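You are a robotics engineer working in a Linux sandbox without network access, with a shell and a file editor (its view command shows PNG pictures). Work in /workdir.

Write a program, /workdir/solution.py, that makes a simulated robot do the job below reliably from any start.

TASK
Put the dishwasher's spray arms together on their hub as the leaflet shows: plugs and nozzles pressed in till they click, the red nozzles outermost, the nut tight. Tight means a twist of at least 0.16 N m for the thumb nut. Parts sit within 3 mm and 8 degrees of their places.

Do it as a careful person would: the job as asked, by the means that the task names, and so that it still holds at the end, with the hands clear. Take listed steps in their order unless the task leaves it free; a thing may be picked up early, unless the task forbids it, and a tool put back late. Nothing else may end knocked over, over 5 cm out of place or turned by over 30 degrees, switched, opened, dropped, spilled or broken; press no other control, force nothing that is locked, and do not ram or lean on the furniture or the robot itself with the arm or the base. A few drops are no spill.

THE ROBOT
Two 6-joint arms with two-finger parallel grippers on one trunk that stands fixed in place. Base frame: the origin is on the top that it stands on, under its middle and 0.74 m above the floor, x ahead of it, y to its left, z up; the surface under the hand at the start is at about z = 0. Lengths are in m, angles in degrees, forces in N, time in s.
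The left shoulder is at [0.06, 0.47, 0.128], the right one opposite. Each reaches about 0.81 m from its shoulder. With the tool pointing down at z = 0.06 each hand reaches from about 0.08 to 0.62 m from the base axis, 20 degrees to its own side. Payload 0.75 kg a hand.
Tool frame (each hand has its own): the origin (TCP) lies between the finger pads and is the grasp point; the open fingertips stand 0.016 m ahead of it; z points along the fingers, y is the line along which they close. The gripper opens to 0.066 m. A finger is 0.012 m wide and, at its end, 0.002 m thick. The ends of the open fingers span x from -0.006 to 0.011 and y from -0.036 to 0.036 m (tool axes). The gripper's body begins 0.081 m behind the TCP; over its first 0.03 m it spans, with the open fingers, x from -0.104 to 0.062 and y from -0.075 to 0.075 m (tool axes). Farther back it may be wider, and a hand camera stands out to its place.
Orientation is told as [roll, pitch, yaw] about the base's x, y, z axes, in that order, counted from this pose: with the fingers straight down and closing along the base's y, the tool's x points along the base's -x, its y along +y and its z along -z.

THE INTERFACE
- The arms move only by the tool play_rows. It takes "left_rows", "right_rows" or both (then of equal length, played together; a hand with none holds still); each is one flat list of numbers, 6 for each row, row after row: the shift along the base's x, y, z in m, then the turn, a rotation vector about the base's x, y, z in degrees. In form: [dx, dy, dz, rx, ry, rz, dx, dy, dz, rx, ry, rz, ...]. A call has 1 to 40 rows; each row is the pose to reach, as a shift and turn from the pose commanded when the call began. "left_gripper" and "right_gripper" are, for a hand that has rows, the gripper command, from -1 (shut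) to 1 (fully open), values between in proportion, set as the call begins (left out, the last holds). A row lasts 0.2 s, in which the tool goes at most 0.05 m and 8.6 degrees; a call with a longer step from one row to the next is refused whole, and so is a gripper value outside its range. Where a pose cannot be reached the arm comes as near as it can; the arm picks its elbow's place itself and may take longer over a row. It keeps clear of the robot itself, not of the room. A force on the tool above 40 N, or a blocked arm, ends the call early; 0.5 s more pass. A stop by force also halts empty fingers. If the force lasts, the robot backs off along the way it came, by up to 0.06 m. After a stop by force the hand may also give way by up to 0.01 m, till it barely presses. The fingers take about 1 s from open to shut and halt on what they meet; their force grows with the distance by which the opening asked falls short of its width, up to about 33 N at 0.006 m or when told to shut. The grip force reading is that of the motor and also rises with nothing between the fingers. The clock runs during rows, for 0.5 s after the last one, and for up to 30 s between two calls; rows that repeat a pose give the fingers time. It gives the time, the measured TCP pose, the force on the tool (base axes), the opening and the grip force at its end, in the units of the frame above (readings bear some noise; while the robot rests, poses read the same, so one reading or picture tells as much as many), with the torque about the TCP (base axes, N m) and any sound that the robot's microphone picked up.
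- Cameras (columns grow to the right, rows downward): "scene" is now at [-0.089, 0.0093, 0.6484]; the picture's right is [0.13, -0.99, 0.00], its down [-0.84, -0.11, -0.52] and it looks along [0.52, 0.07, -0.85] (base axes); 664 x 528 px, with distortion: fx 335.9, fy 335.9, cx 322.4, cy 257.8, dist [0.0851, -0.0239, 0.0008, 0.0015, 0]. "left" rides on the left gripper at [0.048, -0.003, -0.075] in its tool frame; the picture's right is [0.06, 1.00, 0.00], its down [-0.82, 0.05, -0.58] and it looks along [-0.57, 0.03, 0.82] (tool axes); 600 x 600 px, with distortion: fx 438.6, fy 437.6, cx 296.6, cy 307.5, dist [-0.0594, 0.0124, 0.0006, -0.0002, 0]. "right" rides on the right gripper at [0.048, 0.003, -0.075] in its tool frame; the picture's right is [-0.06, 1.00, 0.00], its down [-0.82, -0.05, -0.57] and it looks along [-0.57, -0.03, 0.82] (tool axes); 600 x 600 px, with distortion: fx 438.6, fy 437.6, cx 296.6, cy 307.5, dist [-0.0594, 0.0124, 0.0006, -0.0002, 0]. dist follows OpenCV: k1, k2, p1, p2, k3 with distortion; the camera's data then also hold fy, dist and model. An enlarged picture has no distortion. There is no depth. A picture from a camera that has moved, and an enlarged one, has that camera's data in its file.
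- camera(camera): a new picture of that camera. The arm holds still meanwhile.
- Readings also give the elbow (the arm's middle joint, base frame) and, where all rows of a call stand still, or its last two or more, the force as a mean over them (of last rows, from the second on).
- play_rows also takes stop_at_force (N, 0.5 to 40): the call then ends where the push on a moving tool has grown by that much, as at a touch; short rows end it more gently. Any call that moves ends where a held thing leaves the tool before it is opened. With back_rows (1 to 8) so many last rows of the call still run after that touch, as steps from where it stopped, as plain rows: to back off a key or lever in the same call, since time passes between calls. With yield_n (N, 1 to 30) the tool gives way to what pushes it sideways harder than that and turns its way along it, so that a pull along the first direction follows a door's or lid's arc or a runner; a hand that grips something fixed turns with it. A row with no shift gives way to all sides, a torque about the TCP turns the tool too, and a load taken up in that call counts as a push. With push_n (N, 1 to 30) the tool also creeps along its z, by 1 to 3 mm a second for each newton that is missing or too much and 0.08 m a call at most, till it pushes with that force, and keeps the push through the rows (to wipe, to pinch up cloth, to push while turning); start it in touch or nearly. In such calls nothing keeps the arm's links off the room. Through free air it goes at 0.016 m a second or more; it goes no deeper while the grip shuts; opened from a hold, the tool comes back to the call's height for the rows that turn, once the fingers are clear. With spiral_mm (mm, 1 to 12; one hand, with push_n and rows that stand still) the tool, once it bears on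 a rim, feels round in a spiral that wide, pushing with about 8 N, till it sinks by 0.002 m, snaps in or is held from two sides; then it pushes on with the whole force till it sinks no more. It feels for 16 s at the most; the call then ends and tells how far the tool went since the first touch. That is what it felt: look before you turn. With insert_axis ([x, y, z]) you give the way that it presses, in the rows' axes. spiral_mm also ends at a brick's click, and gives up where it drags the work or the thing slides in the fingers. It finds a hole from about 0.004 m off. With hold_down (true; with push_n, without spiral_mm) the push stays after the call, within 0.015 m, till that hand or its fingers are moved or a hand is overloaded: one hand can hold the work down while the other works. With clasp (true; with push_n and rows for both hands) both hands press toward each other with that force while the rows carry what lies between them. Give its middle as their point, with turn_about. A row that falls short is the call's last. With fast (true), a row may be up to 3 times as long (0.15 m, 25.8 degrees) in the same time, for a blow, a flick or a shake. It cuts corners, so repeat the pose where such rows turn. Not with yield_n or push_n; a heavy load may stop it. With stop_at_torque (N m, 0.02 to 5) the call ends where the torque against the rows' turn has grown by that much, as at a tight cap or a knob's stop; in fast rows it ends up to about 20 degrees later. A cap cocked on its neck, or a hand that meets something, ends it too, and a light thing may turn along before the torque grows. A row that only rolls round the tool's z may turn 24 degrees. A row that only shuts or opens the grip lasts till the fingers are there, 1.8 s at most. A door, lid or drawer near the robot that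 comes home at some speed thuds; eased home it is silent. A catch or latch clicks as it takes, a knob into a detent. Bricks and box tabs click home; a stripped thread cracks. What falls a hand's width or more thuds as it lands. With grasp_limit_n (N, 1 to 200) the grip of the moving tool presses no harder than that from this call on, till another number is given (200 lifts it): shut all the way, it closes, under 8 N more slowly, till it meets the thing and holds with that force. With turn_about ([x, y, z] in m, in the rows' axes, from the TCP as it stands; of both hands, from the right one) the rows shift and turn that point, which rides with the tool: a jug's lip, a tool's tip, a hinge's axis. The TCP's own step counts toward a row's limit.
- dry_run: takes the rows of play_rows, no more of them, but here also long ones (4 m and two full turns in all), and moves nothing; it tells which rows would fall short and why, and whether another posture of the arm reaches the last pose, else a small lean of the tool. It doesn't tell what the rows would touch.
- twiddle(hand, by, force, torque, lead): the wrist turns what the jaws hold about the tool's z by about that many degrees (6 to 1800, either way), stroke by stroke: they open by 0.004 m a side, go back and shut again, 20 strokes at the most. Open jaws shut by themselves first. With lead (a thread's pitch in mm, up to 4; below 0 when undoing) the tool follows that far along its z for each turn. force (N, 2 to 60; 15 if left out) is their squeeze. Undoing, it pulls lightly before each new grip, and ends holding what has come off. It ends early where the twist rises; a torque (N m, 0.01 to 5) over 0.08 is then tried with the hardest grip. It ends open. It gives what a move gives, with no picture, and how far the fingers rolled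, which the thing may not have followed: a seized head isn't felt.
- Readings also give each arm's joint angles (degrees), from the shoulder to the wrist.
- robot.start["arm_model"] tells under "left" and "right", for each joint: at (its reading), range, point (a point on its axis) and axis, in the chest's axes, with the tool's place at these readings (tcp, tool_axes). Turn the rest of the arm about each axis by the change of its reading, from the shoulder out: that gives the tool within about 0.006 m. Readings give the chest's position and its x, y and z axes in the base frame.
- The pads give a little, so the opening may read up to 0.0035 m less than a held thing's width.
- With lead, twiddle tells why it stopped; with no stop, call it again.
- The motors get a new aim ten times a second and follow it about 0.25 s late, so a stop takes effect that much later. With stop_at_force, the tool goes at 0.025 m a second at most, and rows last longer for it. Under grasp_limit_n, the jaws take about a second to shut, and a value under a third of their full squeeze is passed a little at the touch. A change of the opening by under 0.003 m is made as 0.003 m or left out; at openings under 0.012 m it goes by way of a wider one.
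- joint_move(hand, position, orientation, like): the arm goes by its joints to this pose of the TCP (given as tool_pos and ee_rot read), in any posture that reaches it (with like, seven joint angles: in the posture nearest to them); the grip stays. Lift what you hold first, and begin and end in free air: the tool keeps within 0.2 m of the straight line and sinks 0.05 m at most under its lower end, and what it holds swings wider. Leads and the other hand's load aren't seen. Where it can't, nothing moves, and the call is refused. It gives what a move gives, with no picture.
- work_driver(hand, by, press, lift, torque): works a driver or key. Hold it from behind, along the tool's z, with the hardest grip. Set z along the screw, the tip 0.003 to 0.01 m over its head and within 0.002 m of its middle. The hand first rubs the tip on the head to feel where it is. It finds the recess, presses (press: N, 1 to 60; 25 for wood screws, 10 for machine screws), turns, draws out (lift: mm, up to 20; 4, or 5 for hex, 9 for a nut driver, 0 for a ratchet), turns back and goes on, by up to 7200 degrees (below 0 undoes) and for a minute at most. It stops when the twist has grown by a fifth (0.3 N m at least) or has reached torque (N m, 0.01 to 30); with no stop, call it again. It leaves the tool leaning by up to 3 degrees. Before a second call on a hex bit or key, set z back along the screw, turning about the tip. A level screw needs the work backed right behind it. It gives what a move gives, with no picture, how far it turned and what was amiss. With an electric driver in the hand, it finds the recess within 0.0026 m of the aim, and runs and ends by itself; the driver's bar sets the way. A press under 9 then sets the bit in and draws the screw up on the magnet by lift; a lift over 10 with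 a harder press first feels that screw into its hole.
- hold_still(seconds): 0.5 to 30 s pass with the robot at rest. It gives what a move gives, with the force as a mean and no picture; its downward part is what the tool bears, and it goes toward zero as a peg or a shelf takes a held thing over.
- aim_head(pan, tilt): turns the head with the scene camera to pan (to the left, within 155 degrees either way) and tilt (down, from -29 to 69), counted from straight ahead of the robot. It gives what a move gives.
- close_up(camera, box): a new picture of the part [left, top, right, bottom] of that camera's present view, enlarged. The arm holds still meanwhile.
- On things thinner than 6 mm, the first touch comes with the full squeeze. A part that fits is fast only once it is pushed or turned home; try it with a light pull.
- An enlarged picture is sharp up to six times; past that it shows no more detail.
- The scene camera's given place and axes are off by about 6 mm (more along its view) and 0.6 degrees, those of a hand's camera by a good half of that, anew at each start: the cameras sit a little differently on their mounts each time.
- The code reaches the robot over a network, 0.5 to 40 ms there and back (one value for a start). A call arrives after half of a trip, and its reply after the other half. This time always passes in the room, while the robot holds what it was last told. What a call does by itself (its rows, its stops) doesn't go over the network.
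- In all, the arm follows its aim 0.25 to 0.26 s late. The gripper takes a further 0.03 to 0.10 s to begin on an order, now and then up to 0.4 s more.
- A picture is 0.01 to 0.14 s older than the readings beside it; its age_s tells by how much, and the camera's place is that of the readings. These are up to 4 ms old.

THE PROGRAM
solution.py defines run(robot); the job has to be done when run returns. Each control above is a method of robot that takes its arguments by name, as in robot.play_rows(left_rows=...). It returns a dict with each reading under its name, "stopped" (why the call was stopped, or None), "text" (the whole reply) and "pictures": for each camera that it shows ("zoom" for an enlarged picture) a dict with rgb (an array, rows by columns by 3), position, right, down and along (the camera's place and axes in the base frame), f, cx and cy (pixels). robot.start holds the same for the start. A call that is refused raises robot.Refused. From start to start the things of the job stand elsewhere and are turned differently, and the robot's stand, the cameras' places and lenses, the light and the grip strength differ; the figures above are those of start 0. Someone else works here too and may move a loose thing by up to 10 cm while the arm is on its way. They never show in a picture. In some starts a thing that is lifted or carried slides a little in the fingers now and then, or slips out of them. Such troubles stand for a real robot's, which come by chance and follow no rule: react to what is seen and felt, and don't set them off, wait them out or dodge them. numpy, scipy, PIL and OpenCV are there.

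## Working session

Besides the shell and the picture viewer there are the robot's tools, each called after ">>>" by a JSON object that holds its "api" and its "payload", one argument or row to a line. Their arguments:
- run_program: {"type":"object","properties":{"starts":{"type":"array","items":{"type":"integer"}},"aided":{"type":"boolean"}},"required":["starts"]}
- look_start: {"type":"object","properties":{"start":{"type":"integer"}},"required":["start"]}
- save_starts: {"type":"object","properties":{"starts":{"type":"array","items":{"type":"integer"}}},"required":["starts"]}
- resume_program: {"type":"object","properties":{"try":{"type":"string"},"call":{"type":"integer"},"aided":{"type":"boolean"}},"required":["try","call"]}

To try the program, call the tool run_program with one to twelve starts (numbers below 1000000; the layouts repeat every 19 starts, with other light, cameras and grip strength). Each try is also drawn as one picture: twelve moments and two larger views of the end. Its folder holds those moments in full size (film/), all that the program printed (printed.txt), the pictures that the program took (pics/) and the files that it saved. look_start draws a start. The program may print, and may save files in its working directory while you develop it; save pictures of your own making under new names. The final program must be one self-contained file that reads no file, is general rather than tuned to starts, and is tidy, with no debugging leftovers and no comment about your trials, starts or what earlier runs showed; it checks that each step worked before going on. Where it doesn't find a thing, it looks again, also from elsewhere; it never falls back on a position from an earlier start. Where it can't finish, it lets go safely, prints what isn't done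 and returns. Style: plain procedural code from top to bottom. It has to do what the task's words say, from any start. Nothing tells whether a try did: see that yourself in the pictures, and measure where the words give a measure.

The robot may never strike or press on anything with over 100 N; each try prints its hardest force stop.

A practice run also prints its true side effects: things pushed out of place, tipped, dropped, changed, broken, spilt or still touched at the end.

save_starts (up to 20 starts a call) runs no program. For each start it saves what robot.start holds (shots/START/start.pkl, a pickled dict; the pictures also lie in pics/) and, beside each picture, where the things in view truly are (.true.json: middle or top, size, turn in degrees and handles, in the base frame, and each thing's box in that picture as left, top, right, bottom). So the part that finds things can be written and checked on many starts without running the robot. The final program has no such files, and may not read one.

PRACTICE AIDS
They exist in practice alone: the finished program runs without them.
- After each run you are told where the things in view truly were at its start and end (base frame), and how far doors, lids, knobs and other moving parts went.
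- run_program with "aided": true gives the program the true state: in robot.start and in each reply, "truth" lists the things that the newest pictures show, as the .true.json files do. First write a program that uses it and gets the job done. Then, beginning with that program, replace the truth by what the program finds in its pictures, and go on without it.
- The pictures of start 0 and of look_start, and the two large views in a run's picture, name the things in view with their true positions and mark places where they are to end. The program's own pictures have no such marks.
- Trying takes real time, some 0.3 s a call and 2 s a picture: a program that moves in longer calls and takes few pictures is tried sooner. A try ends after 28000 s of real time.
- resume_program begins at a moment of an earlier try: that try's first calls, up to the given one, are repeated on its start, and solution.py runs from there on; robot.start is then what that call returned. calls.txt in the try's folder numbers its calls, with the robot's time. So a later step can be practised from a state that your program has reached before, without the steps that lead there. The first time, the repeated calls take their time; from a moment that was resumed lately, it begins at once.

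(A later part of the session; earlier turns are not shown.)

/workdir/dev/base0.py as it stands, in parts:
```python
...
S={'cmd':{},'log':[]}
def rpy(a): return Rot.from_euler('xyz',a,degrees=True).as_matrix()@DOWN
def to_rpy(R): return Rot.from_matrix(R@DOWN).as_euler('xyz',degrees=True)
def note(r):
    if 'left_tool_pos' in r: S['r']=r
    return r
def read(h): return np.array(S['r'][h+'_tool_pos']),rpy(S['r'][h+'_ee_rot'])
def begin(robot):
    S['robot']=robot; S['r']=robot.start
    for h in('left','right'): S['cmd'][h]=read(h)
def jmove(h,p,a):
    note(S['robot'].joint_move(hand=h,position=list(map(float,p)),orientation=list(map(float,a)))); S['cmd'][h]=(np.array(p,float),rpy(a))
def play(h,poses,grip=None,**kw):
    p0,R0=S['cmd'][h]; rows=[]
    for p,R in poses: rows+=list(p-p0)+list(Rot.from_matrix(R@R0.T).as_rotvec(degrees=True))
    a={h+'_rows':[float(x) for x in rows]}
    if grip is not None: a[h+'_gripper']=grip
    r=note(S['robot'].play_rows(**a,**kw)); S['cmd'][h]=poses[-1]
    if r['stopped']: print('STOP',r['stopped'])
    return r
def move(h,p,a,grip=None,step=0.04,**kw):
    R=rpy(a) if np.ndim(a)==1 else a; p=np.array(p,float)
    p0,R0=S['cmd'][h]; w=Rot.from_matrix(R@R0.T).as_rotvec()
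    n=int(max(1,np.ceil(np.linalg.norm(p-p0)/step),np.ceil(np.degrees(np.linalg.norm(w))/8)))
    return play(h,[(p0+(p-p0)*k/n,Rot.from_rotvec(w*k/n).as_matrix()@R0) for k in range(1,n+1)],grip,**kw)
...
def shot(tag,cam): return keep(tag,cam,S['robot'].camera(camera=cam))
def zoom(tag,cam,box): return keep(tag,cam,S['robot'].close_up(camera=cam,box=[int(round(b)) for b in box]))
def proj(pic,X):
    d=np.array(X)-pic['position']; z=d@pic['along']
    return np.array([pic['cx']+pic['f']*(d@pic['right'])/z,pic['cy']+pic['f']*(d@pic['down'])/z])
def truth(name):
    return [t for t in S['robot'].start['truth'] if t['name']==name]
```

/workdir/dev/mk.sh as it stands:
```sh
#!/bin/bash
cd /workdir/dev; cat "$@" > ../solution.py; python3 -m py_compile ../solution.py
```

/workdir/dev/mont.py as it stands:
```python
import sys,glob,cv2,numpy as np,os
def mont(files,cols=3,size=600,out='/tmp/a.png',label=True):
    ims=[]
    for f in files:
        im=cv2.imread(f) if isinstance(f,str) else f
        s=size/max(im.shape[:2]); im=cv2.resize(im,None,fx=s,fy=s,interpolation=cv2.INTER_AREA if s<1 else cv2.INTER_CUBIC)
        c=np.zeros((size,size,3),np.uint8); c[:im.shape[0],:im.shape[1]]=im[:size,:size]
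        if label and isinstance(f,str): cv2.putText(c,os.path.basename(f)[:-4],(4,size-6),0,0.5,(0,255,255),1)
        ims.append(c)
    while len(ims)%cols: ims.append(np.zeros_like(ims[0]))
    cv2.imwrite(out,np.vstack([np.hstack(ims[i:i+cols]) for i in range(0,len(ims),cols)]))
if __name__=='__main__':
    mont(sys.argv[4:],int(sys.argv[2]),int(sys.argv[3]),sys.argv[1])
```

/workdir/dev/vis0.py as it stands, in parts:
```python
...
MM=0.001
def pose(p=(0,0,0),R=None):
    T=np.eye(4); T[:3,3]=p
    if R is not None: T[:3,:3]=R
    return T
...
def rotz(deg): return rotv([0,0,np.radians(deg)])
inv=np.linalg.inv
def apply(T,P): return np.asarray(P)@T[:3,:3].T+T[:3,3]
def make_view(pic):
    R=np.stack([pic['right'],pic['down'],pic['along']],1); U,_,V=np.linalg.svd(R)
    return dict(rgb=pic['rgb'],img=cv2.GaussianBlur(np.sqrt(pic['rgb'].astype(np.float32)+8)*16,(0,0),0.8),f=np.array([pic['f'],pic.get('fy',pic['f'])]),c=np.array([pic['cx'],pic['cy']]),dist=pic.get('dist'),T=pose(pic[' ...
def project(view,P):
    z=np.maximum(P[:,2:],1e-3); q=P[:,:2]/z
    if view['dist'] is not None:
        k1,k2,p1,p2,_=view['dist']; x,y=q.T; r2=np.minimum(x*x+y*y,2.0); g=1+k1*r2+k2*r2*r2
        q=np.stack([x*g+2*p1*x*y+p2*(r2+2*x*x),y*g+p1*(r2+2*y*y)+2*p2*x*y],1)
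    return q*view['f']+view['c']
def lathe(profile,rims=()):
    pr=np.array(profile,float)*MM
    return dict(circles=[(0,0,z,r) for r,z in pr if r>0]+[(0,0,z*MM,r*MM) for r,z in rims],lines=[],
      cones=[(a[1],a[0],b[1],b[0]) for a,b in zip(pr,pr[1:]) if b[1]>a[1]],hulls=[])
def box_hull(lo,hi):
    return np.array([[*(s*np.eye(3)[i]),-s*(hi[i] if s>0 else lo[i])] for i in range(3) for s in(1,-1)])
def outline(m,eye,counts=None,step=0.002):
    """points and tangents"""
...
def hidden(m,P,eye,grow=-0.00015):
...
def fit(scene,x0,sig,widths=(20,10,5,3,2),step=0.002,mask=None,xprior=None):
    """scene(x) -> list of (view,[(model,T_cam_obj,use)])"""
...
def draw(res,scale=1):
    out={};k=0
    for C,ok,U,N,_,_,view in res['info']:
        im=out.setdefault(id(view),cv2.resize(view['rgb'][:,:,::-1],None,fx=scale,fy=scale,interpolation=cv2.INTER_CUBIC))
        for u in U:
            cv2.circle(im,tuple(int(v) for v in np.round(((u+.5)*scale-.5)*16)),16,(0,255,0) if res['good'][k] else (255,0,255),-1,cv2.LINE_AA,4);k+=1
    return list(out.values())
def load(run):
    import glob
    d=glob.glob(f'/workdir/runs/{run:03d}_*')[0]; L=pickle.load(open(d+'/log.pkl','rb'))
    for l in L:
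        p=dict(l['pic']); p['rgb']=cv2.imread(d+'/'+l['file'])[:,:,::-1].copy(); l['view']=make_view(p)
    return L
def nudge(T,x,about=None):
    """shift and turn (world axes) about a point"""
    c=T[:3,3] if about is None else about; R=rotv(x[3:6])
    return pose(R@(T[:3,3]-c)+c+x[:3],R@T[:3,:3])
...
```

View /tmp/a.png

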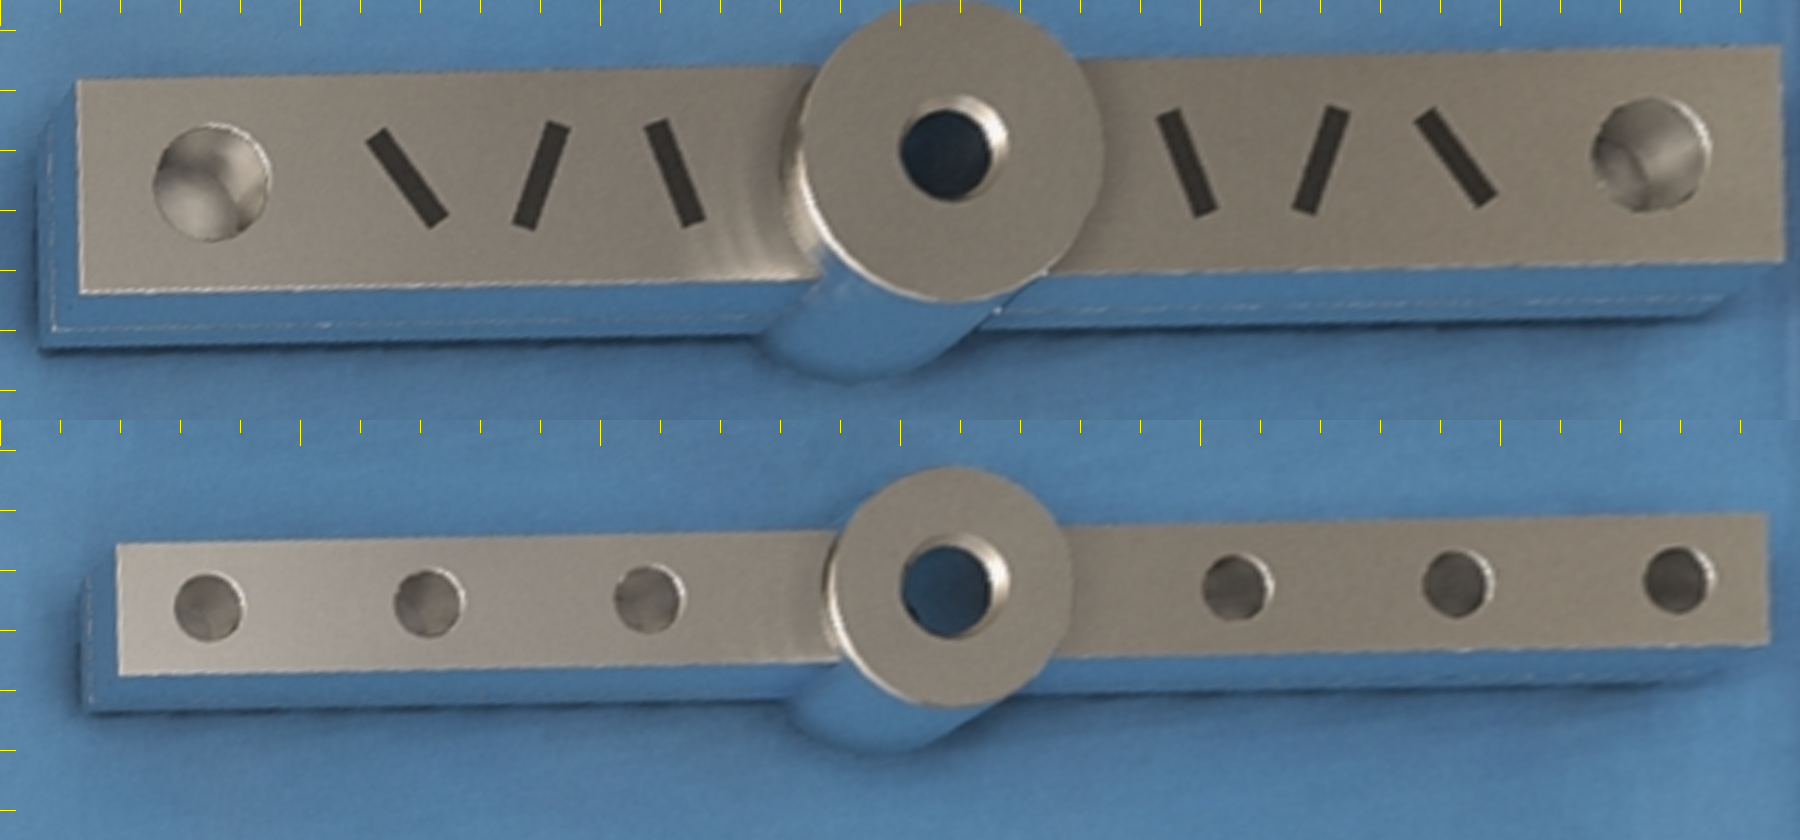

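```bash
cd /workdir/dev; cat >> vis0.py <<'E'
def visible_outline(view,items,step=0.003):
    Us,Ns=[],[]
    for m,T,use in items:
        if not use: continue
        P,D,C=outline(m,inv(T)[:3,3],step=step); Pc=apply(T,P); U=project(view,Pc); Tn=project(view,apply(T,P+1e-4*D))-U
        N=np.stack([Tn[:,1],-Tn[:,0]],1)/np.maximum(np.linalg.norm(Tn,axis=1),1e-9)[:,None]
        ok=(Pc[:,2]>0.02)&(abs(Pc[:,:2])<1.3*Pc[:,2:]).all(1)
        for m2,T2,use2 in items:
            Ti=inv(T2); ok&=~hidden(m2,apply(Ti,Pc),Ti[:3,3],-0.00015)
        Us.append(U[ok]);Ns.append(N[ok])
    return np.vstack(Us),np.vstack(Ns)
def edge_maps(view,shrink):
    key=('maps',shrink)
    if key not in view:
        im=cv2.resize(view['img'],None,fx=1/shrink,fy=1/shrink,interpolation=cv2.INTER_AREA)
        gx=cv2.Sobel(im,cv2.CV_32F,1,0)/8; gy=cv2.Sobel(im,cv2.CV_32F,0,1)/8
        a,b,c=(gx*gx).sum(2),(gx*gy).sum(2),(gy*gy).sum(2)
        mag=np.sqrt(a+c); ang=.5*np.arctan2(2*b,a-c); w=mag*mag/(mag*mag+25)
        view[key]=np.stack([cv2.GaussianBlur(w*(np.cos(ang-k*np.pi/8)**6-0.2),(0,0),0.8) for k in range(8)]).astype(np.float32)
    return view[key]
def slide(view,U,N,reach,shrink=2):
    M=edge_maps(view,shrink); r=int(reach/shrink); h,w=M.shape[1:]
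    Q=np.round((U+.5)/shrink-.5).astype(int); ok=(Q>-r).all(1)&(Q[:,0]<w+r)&(Q[:,1]<h+r)
    M=np.pad(M,((0,0),(2*r,2*r),(2*r,2*r))); K=np.round(np.arctan2(N[:,1],N[:,0])/(np.pi/8)).astype(int)%8
    acc=np.zeros((2*r+1,2*r+1),np.float32)
    for (x,y),k in zip(Q[ok]+r,K[ok]): acc+=M[k,y:y+2*r+1,x:x+2*r+1]
    j,i=np.unravel_index(acc.argmax(),acc.shape)
    return acc.max(),np.array([i-r,j-r])*shrink
def coarse_cam(view,objs,Tc,reach=70,rolls=(-4,-2,0,2,4),dz=(-.012,-.006,0,.006,.012),shrink=3):
    """turn the camera so that the objects match"""
    for rep,(rl,dd,rc) in enumerate([(rolls,dz,reach),((-1,0,1),(-.003,0,.003),12)]):
        best=(-1e9,)
        for a in rl:
            for d in dd:
                T=Tc@pose([0,0,d],rotz(a)); U,N=visible_outline(view,[(m,inv(T)@To,u) for m,To,u in objs]); s,sh=slide(view,U,N,rc,shrink)
                if s>best[0]: best=(s,sh,T,U)
        s,sh,T,U=best; U=U[(U>0).all(1)&(U<600).all(1)]
        a=np.c_[(U-view['c'])/view['f'],np.ones(len(U))]; b=np.c_[(U+sh-view['c'])/view['f'],np.ones(len(U))]
        a/=np.linalg.norm(a,axis=1)[:,None];b/=np.linalg.norm(b,axis=1)[:,None]
        Tc=T@pose(R=Rot.align_vectors(a,b)[0].as_matrix())
    return Tc
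def bar(L,W,z0,z1,Rb,H,rc,holes,rh,slots=(),sl=18,sw=4):
    m=dict(circles=[(0,0,H*MM,Rb*MM),(0,0,H*MM,rc*MM)]+[(s*h*MM,0,z1*MM,rh*MM) for h in holes for s in(1,-1)],cones=[],hulls=[box_hull(np.array([-L/2,-W/2,z0])*MM,np.array([L/2,W/2,z1])*MM)],lines=[])
    m['cones']=[(0,Rb*MM,H*MM,Rb*MM)]
    def quad(c): 
        c=np.array(c)*MM; m['lines']+=[(c[i],c[(i+1)%4]) for i in range(4)]
    quad([[L/2,W/2,z1],[-L/2,W/2,z1],[-L/2,-W/2,z1],[L/2,-W/2,z1]])
    for x,a in slots:
        for s in(1,-1):
            quad(np.array([[sw/2,sl/2,0],[-sw/2,sl/2,0],[-sw/2,-sl/2,0],[sw/2,-sl/2,0]])@rotz(a).T+[s*x,0,z1])
    return m
E
cat > t2.py <<'E'
from vis0 import *
from mont import mont
import time
np.set_printoptions(precision=3,suppress=True,linewidth=160)
L=load(4)
d0=np.array([36,23,25,8.8,118,9.7,42,20,64,-19,86,35,18,4, 22,18,20,8.8,48,84,120,5.8,270,22.])
def models(d):
    return bar(280,d[0],5,d[1],d[2],28,d[3],[d[4]],d[5],[(d[6],d[7]),(d[8],d[9]),(d[10],d[11])],d[12],d[13]), bar(d[22],d[14],4,d[15],d[16],d[23],d[17],d[18:21],d[21])
Tw=pose([.324,.293,.005],rotz(-4));Tn=pose([.319,.209,.005],rotz(-4))
W,N=models(d0)
ids=[0,2,4,6,8,10]; Tc={}; ims=[]
dark=lambda v,U: cv2.erode(v['rgb'].max(2),np.ones((1,1)))[np.clip(U[:,1].astype(int),0,599),np.clip(U[:,0].astype(int),0,599)]>0
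for i in ids:
    v=L[i]['view'];t0=time.time()
    T=coarse_cam(v,[(W,Tw,1),(N,Tn,1)],v['T'])
    def sc(x):
        Ti=inv(nudge(T,x)); return [(v,[(W,Ti@Tw,1),(N,Ti@Tn,1)])]
    r=fit(sc,np.zeros(6),[.01]*3+[.05]*3,widths=(12,8,5,3))
    Tc[i]=nudge(T,r['x'])
    print(i,L[i]['tag'],r['share'],r['n'],r['rms'],(Tc[i][:3,3]-v['T'][:3,3])*1000,Rot.from_matrix(Tc[i][:3,:3]@v['T'][:3,:3].T).as_rotvec(degrees=True),time.time()-t0)
def sc(x):
    W,N=models(d0+x[:24]*1000); Tn2=nudge(Tn,[x[24],x[25],0,0,0,x[26]]); out=[]
    for k,i in enumerate(ids):
        Ti=inv(nudge(Tc[i],x[27+6*k:33+6*k]))
        out+=[(L[j]['view'],[(W,Ti@Tw,1),(N,Ti@Tn2,1)]) for j in(i,i+1)]
    return out
r=fit(sc,np.zeros(27+36),[.002]*24+[.002,.002,.02]+([.01]*3+[.05]*3)*6,widths=(8,5,3,2),step=0.0015)
print(d0+r['x'][:24]*1000,r['share'],r['rms'],r['x'][24:27])
for k,i in enumerate(ids):
    T=nudge(Tc[i],r['x'][27+6*k:33+6*k]);v=L[i]['view']
    print(i,(T[:3,3]-v['T'][:3,3])*1000,Rot.from_matrix(T[:3,:3]@v['T'][:3,:3].T).as_rotvec(degrees=True))
mont([draw(r)[i] for i in (0,3,5,6,9,11)],3,600)
E
time python3 t2.py
```

```text
0 wide 0.8384912959381045 1034 0.4567746890966851 [  5.393 -12.651   5.703] [ 5.629  2.374 -1.257] 0.2306532859802246
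2 wide_c 0.6866197183098591 568 0.5203681714191223 [ 3.763 -0.19   3.181] [ 5.135  1.993 -1.274] 0.19466686248779297
4 wide_e 0.7407407407407407 891 0.5196487607284107 [5.767 3.27  3.155] [ 4.928  1.631 -1.1  ] 0.21764636039733887
6 wide_s 0.7688442211055276 995 0.6268356160542305 [ 9.903 -3.814  5.511] [ 4.962  2.087 -1.053] 0.23349785804748535
8 narrow_c 0.699724517906336 726 0.5307796958770793 [4.152 4.894 0.14 ] [ 3.955  1.331 -1.137] 0.20322918891906738
10 narrow_e 0.7574021012416428 1047 0.5155982094236251 [ 6.769  7.191 -0.019] [ 3.874  0.831 -1.236] 0.23415112495422363
[ 35.658  21.87   24.51    8.82  118.311   9.529  42.126  20.131  64.176 -19.899  86.173  35.056  17.991   4.027  21.831  19.302  19.542   8.825  47.909
  83.848 119.748   5.306 269.762  22.58 ] 0.8663389513108615 0.43102214870644856 [-0.001 -0.001 -0.   ]
0 [ 4.596 -0.499  5.18 ] [ 3.197  2.252 -1.326]
2 [4.324 4.835 2.188] [ 2.65   2.198 -1.151]
4 [5.451 7.415 1.126] [ 3.076  1.456 -1.157]
6 [9.024 2.872 2.971] [ 3.007  1.906 -1.029]
8 [4.287 5.957 1.703] [ 3.124  1.634 -1.157]
10 [6.079 7.853 1.262] [ 3.228  1.047 -1.221]
real	0m8.180s
user	0m9.062s
sys	0m0.232s
```

View /tmp/a.png

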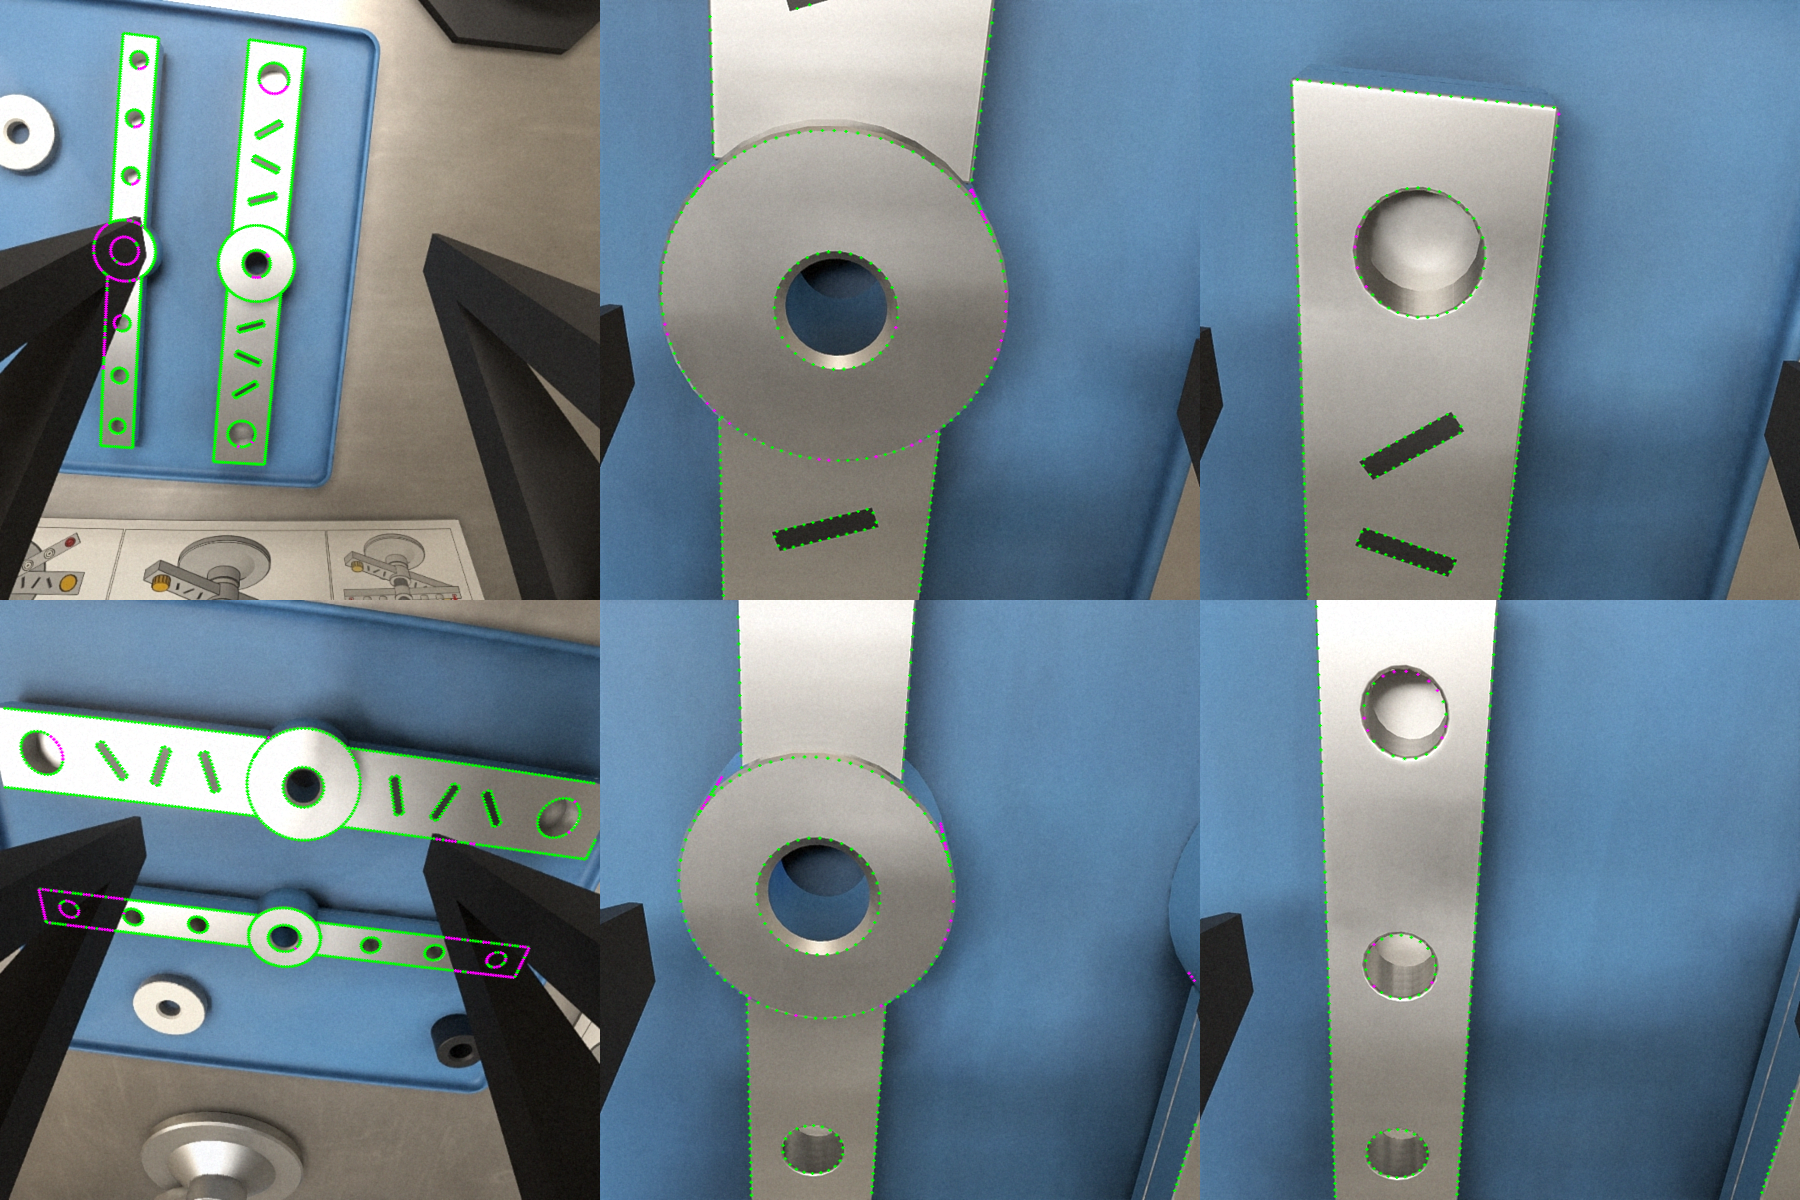

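```bash
cd /workdir/dev; cat > kin0.py <<'E'
JI=[0,1,3,4,5,6]
def chain(model,q,chest=np.array([0,0,0.128])):
    """tcp, tool axes, joint points and axes at the joint angles q (6, degrees)"""
    R=np.eye(3);t=np.zeros(3);pts=[];axs=[]
    for k,j in enumerate(JI):
        a=np.array(model['axis'][j]);a=a/np.linalg.norm(a);p=np.array(model['point'][j])
        pts.append(R@p+t+chest);axs.append(R@a)
        Q=Rot.from_rotvec(a*np.radians(q[k]-model['at'][j])).as_matrix()
        t=t+R@(p-Q@p);R=R@Q
    U,_,V=np.linalg.svd(np.array(model['tool_axes']).T)
    return R@np.array(model['tcp'])+t+chest,R@U@V,np.array(pts),np.array(axs)
def jac(model,q):
    p,R,pts,axs=chain(model,q)
    return np.vstack([np.cross(axs,p-pts).T,axs.T])
def ik(model,p,R,q):
    q=np.array(q,float)
    for i in range(20):
        p0,R0,_,_=chain(model,q); e=np.r_[p-p0,Rot.from_matrix(R@R0.T).as_rotvec()]
        if abs(e).max()<1e-7: break
        d=np.degrees(np.linalg.solve(jac(model,q),e)); q+=d*min(1,20/abs(d).max())
    return q
E
cat > e2.py <<'E'
def run(robot):
    begin(robot); M=robot.start['arm_model']['left']; pickle.dump(robot.start['arm_model'],open('model.pkl','wb'))
    rng=np.random.default_rng(1); h='left'
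    c=np.mean([truth('wide wash arm')[0]['centre'],truth('narrow rinse arm')[0]['centre']],0)
    def joints(): return np.array(S['r'][h+'_joint angles'])[JI]
    jmove('left',[0.35,0.35,0.25],[0,0,0]); shot('f',h)
    def aim(X,a,d):
        R=rpy(a); v=R@np.array([-0.42,0,0.9]); return X-v*d-R@np.array([0.048,0,-0.075]),R
    p,R=aim(c,[0,10,-20],0.27); move(h,p,R); q0=ik(M,p,R,joints())
    for j in range(6):
        for s in(1,-1):
            q=q0.copy();q[j]+=5*s; pp,RR,_,_=chain(M,q); move(h,pp,RR)
            play(h,[chain(M,q0+(q-q0)*f)[:2] for f in(.6,.3,.1,0,0)]); shot(f'j{j}_{s}',h)
    for k in range(30):
        a=[rng.uniform(-25,25),rng.uniform(-20,25),0]; R=Rot.from_euler('z',rng.uniform(-110,110),degrees=True).as_matrix()@rpy(a)
        p,R=aim(c+[rng.uniform(-.03,.03),rng.uniform(-.03,.03),0],to_rpy(R),rng.uniform(.22,.3)); 
        move(h,p,R,grip=rng.choice([1,1,1,-1,0])*1.0); note(robot.hold_still(seconds=0.5)); shot('r',h)
    move(h,[0.33,0.2,0.25],[0,0,0],grip=1)
    c=np.array(truth('spray arm hub')[0]['centre']);c[2]=0.04
    for k in range(14):
        a=[rng.uniform(-20,20),rng.uniform(-20,15),0]; R=Rot.from_euler('z',rng.uniform(-130,20),degrees=True).as_matrix()@rpy(a)
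        p,R=aim(c+[rng.uniform(-.02,.02),rng.uniform(-.02,.02),0],to_rpy(R),rng.uniform(.27,.3)); 
        move(h,p,R); note(robot.hold_still(seconds=0.5)); shot('h',h)
    move(h,[0.3,0.3,0.25],[0,0,0])
    for g in (1,.5,0,-.5,-.8,-1):
        play(h,[S['cmd'][h]]*3,grip=g); shot('g',h); zoom('gz',h,[100,170,500,570])
    pic=shot('scene','scene')
    for X in ([.27,-.067,.05],[.32,.25,.02],[.35,-.372,.02]):
        u=proj(pic,X);zoom('sz','scene',[u[0]-75,u[1]-65,u[0]+75,u[1]+65])
E
./mk.sh base0.py kin0.py e2.py
```

```text
(no output)
```

>>> {"api": "run_program", "payload": {
  "starts": [6],
  "aided": true
}}

```text
start 6: the program ran to its end; ended at 179 s after 195 calls; force stops 0; side effects: none; picture: runs/005_start6/film.png
truly, at the start (base frame, m): spray arm hub middle [0.27, -0.067, 0.073], turned 130.0 degrees; bearing ring middle [0.244, 0.135, 0.01], turned -94.0 degrees; wide wash arm middle [0.324, 0.293, 0.019], turned -4.0 degrees; spacer bush middle [0.438, 0.125, 0.015], turned 120.0 degrees; narrow rinse arm middle [0.319, 0.209, 0.016], turned -4.0 degrees; flush plug middle [0.419, -0.274, 0.017], turned -81.0 degrees; flush plug middle [0.433, -0.353, 0.017], turned -81.0 degrees; white nozzle middle [0.237, -0.305, 0.018], turned -81.0 degrees; white nozzle middle [0.25, -0.383, 0.018], turned -81.0 degrees; white nozzle middle [0.352, -0.448, 0.018], turned -81.0 degrees; white nozzle middle [0.326, -0.29, 0.018], turned -81.0 degrees; red nozzle middle [0.248, -0.508, 0.014], turned -162.0 degrees; red nozzle middle [0.339, -0.369, 0.018], turned -81.0 degrees; thumb nut middle [0.446, -0.432, 0.015], turned -81.0 degrees; nozzle tray middle [0.35, -0.372, 0.007], turned -81.0 degrees; blue t-shirt middle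 [0.478, -0.657, 0.049], its own corners (two of the hem, then the upper outer ends) [[0.596, -0.66, 0.007], [0.453, -0.671, 0.006], [0.593, -0.592, 0.006], [0.551, -0.721, 0.006]], the middle of its top edge [0.341, -0.634, 0.009], 12% lying open
truly, at the end (base frame, m): spray arm hub middle [0.27, -0.067, 0.073], turned 130.0 degrees; bearing ring middle [0.244, 0.135, 0.01], turned -94.0 degrees; wide wash arm middle [0.324, 0.293, 0.019], turned -4.0 degrees; spacer bush middle [0.438, 0.125, 0.015], turned 120.0 degrees; narrow rinse arm middle [0.319, 0.209, 0.016], turned -4.0 degrees; flush plug middle [0.419, -0.274, 0.017], turned -81.0 degrees; flush plug middle [0.433, -0.353, 0.017], turned -81.0 degrees; white nozzle middle [0.237, -0.305, 0.018], turned -81.0 degrees; white nozzle middle [0.25, -0.383, 0.018], turned -81.0 degrees; white nozzle middle [0.352, -0.448, 0.018], turned -81.0 degrees; white nozzle middle [0.326, -0.29, 0.018], turned -81.0 degrees; red nozzle middle [0.248, -0.508, 0.014], turned -162.0 degrees; red nozzle middle [0.339, -0.369, 0.018], turned -81.0 degrees; thumb nut middle [0.446, -0.432, 0.015], turned -81.0 degrees; nozzle tray middle [0.35, -0.372, 0.007], turned -81.0 degrees; spray arm tray middle [0.319, 0.219, 0.006], turned -94.0 degrees
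STOP stopped in row 5 (left hand): the arm was blocked (upper arm on something outside); the commanded pose is now the measured one
STOP stopped in row 3 (left hand): the arm was blocked (upper arm on something outside); the commanded pose is now the measured one
```

```bash
cd /workdir/dev; cat > t3.py <<'E'
from vis0 import *
exec(open('kin0.py').read())
from base0 import rpy
np.set_printoptions(precision=2,suppress=True,linewidth=180)
L=load(5); M=pickle.load(open('/workdir/runs/005_start6/model.pkl','rb'))['left']
for i,l in enumerate(L[:57]):
    r=l['r']; q=np.array(r['left_joint angles'])[JI]; p,R,_,_=chain(M,q); pr=np.array(r['left_tool_pos']);Rr=rpy(r['left_ee_rot'])
    qr=ik(M,pr,Rr,q); qc=ik(M,*l['cmd']['left'],q)
    print(i,l['tag'],q,'fkerr',(p-pr)*1000,'q-cmd',qr-qc,r['left_elbow'],'STOP' if r['stopped'] else '')
E
python3 t3.py | cut -c1-190 | awk 'NR<=32 || NR%3==0'; python3 mont.py /tmp/a.png 4 400 ../runs/005_start6/film/0[3-6]*.png ../runs/005_start6/s0{43,46,49,52}*.png
```

```text
0 f [22.4 -7.4 95.6  0.  93.1 22.4] fkerr [-0.01  0.17  0.26] q-cmd [-0.03  1.12  0.22 -0.04 -0.13 -0.03] [0.0789, 0.4618, 0.4329] 
1 j0_1 [ 40.2  -3.1 101.6   3.3  91.6  19.7] fkerr [-0.11 -0.06 -0.23] q-cmd [ 0.2  -0.06  0.88 -0.11 -0.25 -0.05] [0.093, 0.442, 0.4309] 
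2 j0_-1 [ 39.6  -2.8 101.3   3.5  91.9  19.7] fkerr [-0.28  0.02 -0.04] q-cmd [-0.35  0.33  0.52  0.01  0.1  -0.11] [0.0949, 0.4409, 0.4309] 
3 j1_1 [ 39.7  -1.8 101.2   3.4  91.9  19.6] fkerr [-0.09 -0.04 -0.25] q-cmd [-0.27  1.2   0.52 -0.04 -0.   -0.18] [0.0982, 0.4379, 0.43] 
4 j1_-1 [ 39.7  -2.9 101.2   3.4  91.6  19.5] fkerr [ 0.21 -0.16 -0.25] q-cmd [-0.28  0.12  0.51 -0.01 -0.2  -0.31] [0.094, 0.442, 0.4309] 
5 j2_1 [ 40.   -2.9 101.8   3.3  91.8  19.8] fkerr [-0.1  -0.02 -0.28] q-cmd [-0.01  0.16  1.06 -0.08 -0.01  0.01] [0.094, 0.442, 0.4309] 
6 j2_-1 [ 39.9  -2.7 100.7   3.3  92.   19.7] fkerr [0.04 0.21 0.09] q-cmd [-0.04  0.43 -0.05 -0.12  0.19 -0.06] [0.095, 0.441, 0.4302] 
7 j3_1 [ 40.   -2.7 100.8   3.6  92.   19.7] fkerr [ 0.29 -0.32  0.39] q-cmd [ 0.05  0.35  0.2   0.13  0.14 -0.08] [0.0953, 0.441, 0.4312] 
8 j3_-1 [ 39.8  -2.7 100.9   3.1  92.1  19.5] fkerr [-0.27  0.   -0.11] q-cmd [-0.21  0.36  0.19 -0.31  0.2  -0.25] [0.0949, 0.441, 0.43] 
9 j4_1 [ 39.9  -2.7 101.    3.3  91.8  19.8] fkerr [ 0.2  -0.03  0.19] q-cmd [-0.03  0.39  0.32 -0.15 -0.02  0.12] [0.0949, 0.441, 0.43] 
10 j4_-1 [ 39.9  -2.7 101.    3.3  91.6  19.6] fkerr [ 0.23 -0.07  0.27] q-cmd [-0.09  0.42  0.31 -0.05 -0.18 -0.24] [0.0949, 0.441, 0.43] 
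11 j5_1 [ 39.9  -2.7 101.    3.4  91.7  20. ] fkerr [ 0.14 -0.21  0.25] q-cmd [-0.08  0.41  0.31 -0.02 -0.08  0.27] [0.0949, 0.441, 0.43] 
12 j5_-1 [ 40.   -2.7 101.1   3.4  91.7  19.6] fkerr [-0.44 -0.14 -0.11] q-cmd [-0.05  0.42  0.32 -0.01 -0.1  -0.19] [0.0949, 0.441, 0.43] 
13 r [ 45.9  15.5  82.4 -12.5 102.  -32.8] fkerr [0.06 0.1  0.13] q-cmd [-0.07  0.31  0.69  0.3  -0.07  0.29] [0.1561, 0.371, 0.401] 
14 r [ 32.6   3.8  99.   -3.3  84.3 -70.6] fkerr [0.43 0.11 0.28] q-cmd [ 0.11  1.19  0.37 -0.14 -0.27  0.29] [0.1271, 0.4271, 0.423] 
15 r [ 64.6  -3.8 112.5 -13.4  80.3  58.3] fkerr [ 0.24  0.3  -0.44] q-cmd [0.16 0.13 0.06 0.16 0.25 0.01] [0.0771, 0.4341, 0.431] 
16 r [ 57.2  -5.7 109.6 -13.   84.1  56.6] fkerr [-0.07 -0.02 -0.13] q-cmd [-0.06  1.33  0.74  0.2  -0.24 -0.14] [0.076, 0.4451, 0.4319] 
17 r [ 27.5 -10.6 119.7   4.4  65.2 -48.9] fkerr [-0.06 -0.24 -0.31] q-cmd [-0.22  0.19  0.44 -0.07  0.23 -0.3 ] [0.0631, 0.4689, 0.4341] 
18 r [ 35.6   7.4  93.5  14.2  87.  124.3] fkerr [ 0.04 -0.12  0.21] q-cmd [ 0.05  0.23  1.04 -0.16  0.   -0.45] [0.1401, 0.413, 0.418] 
19 r [ 60.2 -18.  118.8 -11.9  59.8 143.6] fkerr [ 0.06  0.01 -0.12] q-cmd [-0.3   1.46 -0.41  0.28  0.19 -0.34] [0.0421, 0.5021, 0.4319] 
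20 r [ 39.2   1.3  94.3  -8.9  96.1 -38.3] fkerr [-0.04  0.11 -0.28] q-cmd [-0.07  0.2   0.73  0.16  0.09  0.15] [0.1109, 0.4279, 0.427] 
21 r [ 29.    6.8  88.8   2.1 107.3 -36.9] fkerr [-0.16 -0.48  0.11] q-cmd [ 0.06  0.29  0.52 -0.2   0.03 -0.29] [0.143, 0.424, 0.4189] 
22 r [ 16.3  -3.5 103.3   7.4  83.2 -93.3] fkerr [0.03 0.08 0.24] q-cmd [ 0.15  1.31 -0.05 -0.22  0.01  0.05] [0.0999, 0.458, 0.4312] 
23 r [ 50.7 -18.  128.   -9.4  58.   84.2] fkerr [-0.27  0.35 -0.37] q-cmd [-0.24 -0.02  0.31  0.45 -0.33 -0.61] [0.0371, 0.4978, 0.4322] 
24 r [ 60.9  10.4  86.5  -4.1 103.1  80.6] fkerr [-0.26 -0.12  0.15] q-cmd [ 0.01 -0.11  1.31  0.06 -0.52  0.27] [0.1151, 0.3719, 0.4121] 
25 r [ 34.7  15.5  87.6  12.1 100.   66.7] fkerr [-0.24  0.12  0.06] q-cmd [-0.16  0.59  0.48 -0.31 -0.32 -0.33] [0.173, 0.392, 0.4009] 
26 r [ 29.8  20.2  75.2   4.9 112.5 -39.7] fkerr [ 0.15  0.15 -0.09] q-cmd [ 0.1   0.15  1.09  0.1  -0.51  0.24] [0.198, 0.391, 0.3888] 
27 r [ 29.2  12.1  94.8   4.6  90.1 -80.3] fkerr [ 0.1   0.04 -0.02] q-cmd [ 0.16  1.33  0.35 -0.31 -0.18  0.32] [0.1659, 0.4109, 0.4089] 
28 r [ 31.9 -10.6 110.2  14.3  81.6  64.2] fkerr [-0.38 -0.12 -0.21] q-cmd [-0.18  1.03 -0.04  0.12  0.17 -0.23] [0.0629, 0.4679, 0.4339] 
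29 r [ 58.5  -0.3 108.2  -9.8  85.7  70.4] fkerr [-0.08 -0.16 -0.01] q-cmd [ 0.27  0.17  0.58  0.1  -0.07  0.09] [0.09, 0.4209, 0.428] 
30 r [ 66.9  -9.7 120.7 -21.5  58.5 132.8] fkerr [-0.01 -0.3  -0.07] q-cmd [-0.23  1.13 -0.09  0.47 -0.02 -0.22] [0.063, 0.4631, 0.434] 
31 r [ 33.1  -7.3 104.6   7.5  91.1  23.6] fkerr [0.01 0.22 0.16] q-cmd [ 0.33  0.1   0.48 -0.02  0.24  0.59] [0.078, 0.459, 0.433] 
32 r [ 31.6  -8.8 114.5   4.3  75.9 -55.4] fkerr [-0.25 -0.07 -0.18] q-cmd [ 0.12  1.07  0.06 -0.19  0.24  0.19] [0.0709, 0.463, 0.4339] 
35 r [ 64.  -22.8 127.3 -42.5  64.7 -72.7] fkerr [-0.18  0.01 -0.35] q-cmd [  7.7    0.28   1.66 -35.15   4.38 165.22] [0.033, 0.5249, 0.4278] 
38 r [ 88.    4.8 119.9 -47.2  86.7 -68.5] fkerr [ 0.12 -0.35 -0.03] q-cmd [ 40.24  15.89   3.04 -37.69   7.83 -76.12] [0.0632, 0.3858, 0.4218] 
41 r [ 79.1  39.   68.6 -35.2 124.9 -57.6] fkerr [-0.14 -0.27  0.05] q-cmd [ 37.49  26.14 -20.35 -23.28  24.58   4.36] [0.1049, 0.239, 0.3239] 
44 h [  92.9   59.6   15.6  -70.8  113.3 -105.3] fkerr [ 0.14 -0.25 -0.59] q-cmd [  27.61    8.61    6.64  -79.27  -13.5  -133.76] [0.045, 0.1822, 0.229] 
47 h [ 98.7  36.2  65.2 -73.9  87.6 -89.3] fkerr [-0.02 -0.01 -0.47] q-cmd [ 13.27 -24.19  64.1  -59.23 -34.48 178.7 ] [0.026, 0.2467, 0.335] 
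50 h [  76.5    3.6  103.7  -26.    16.5 -173.1] fkerr [ 0.34 -0.07 -0.2 ] q-cmd [  -0.57  -31.97   62.32   -7.29  -83.59 -117.93] [0.078, 0.394, 0.424] 
53 h [  68.6   -0.9  110.6   -8.1    8.9 -169.7] fkerr [-0.29  0.06  0.25] q-cmd [  17.95  -29.72   51.78  -28.02  -80.18 -101.63] [0.0799, 0.4188, 0.429] 
56 h [  71.3   -2.2  120.  -156.1   10.6  -47. ] fkerr [-0.28  0.04 -0.42] q-cmd [   6.55  -18.55   44.62 -151.09  -62.74    4.48] [0.0752, 0.4249, 0.43] 
```

View /tmp/a.png

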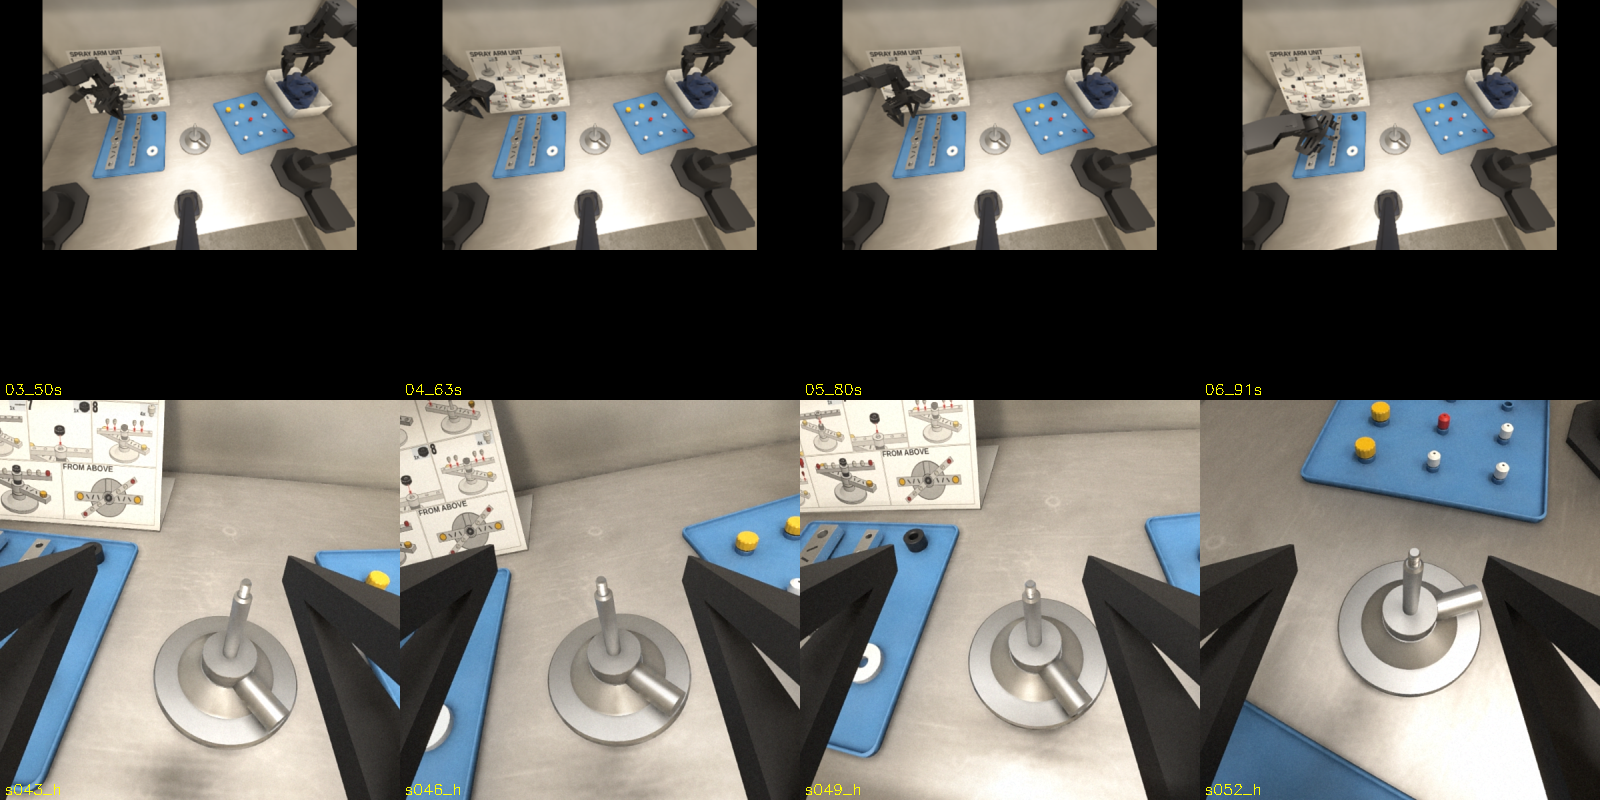

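```bash
cd /workdir/dev; cat > t4.py <<'E'
from vis0 import *
from mont import mont
import json
np.set_printoptions(precision=2,suppress=True,linewidth=180)
L=load(5);L4=load(4)
def hubm(d):
    Rb,hb,Rc,r2,z2,Rs,zs,rs,z3,r4,z4,rt=d
    return lathe([(Rb,0),(Rb,hb),(Rc,hb),(r2,z2),(Rs,z2),(Rs,zs),(rs,zs),(rs,z3),(r4,z4),(4,z4),(4,143.8),(rt,145)])
d=np.array([75,8,50,26,30,25,48,7,128,4.6,130.5,3.])
Th=pose([.27,-.067,0]); H=hubm(d)
p=json.load(open('/workdir/runs/002_start6/pics/009_zoom.json')); p['rgb']=cv2.imread('/workdir/runs/002_start6/pics/009_zoom.png')[:,:,::-1].copy()
views=[make_view(p)]+[L[i]['view'] for i in(43,46,49,52)]+[L4[30]['view']]
ims=[]
for v in views:
    T=coarse_cam(v,[(H,Th,1)],v['T'],reach=100,rolls=(0,))
    U,N=visible_outline(v,[(H,inv(T)@Th,1)]); im=v['rgb'][:,:,::-1].copy()
    for u in U: cv2.circle(im,tuple(int(x) for x in u),1,(0,0,255),-1)
    ims.append(im)
mont(ims,3,600)
E
python3 t4.py
```

```text
(no output)
```

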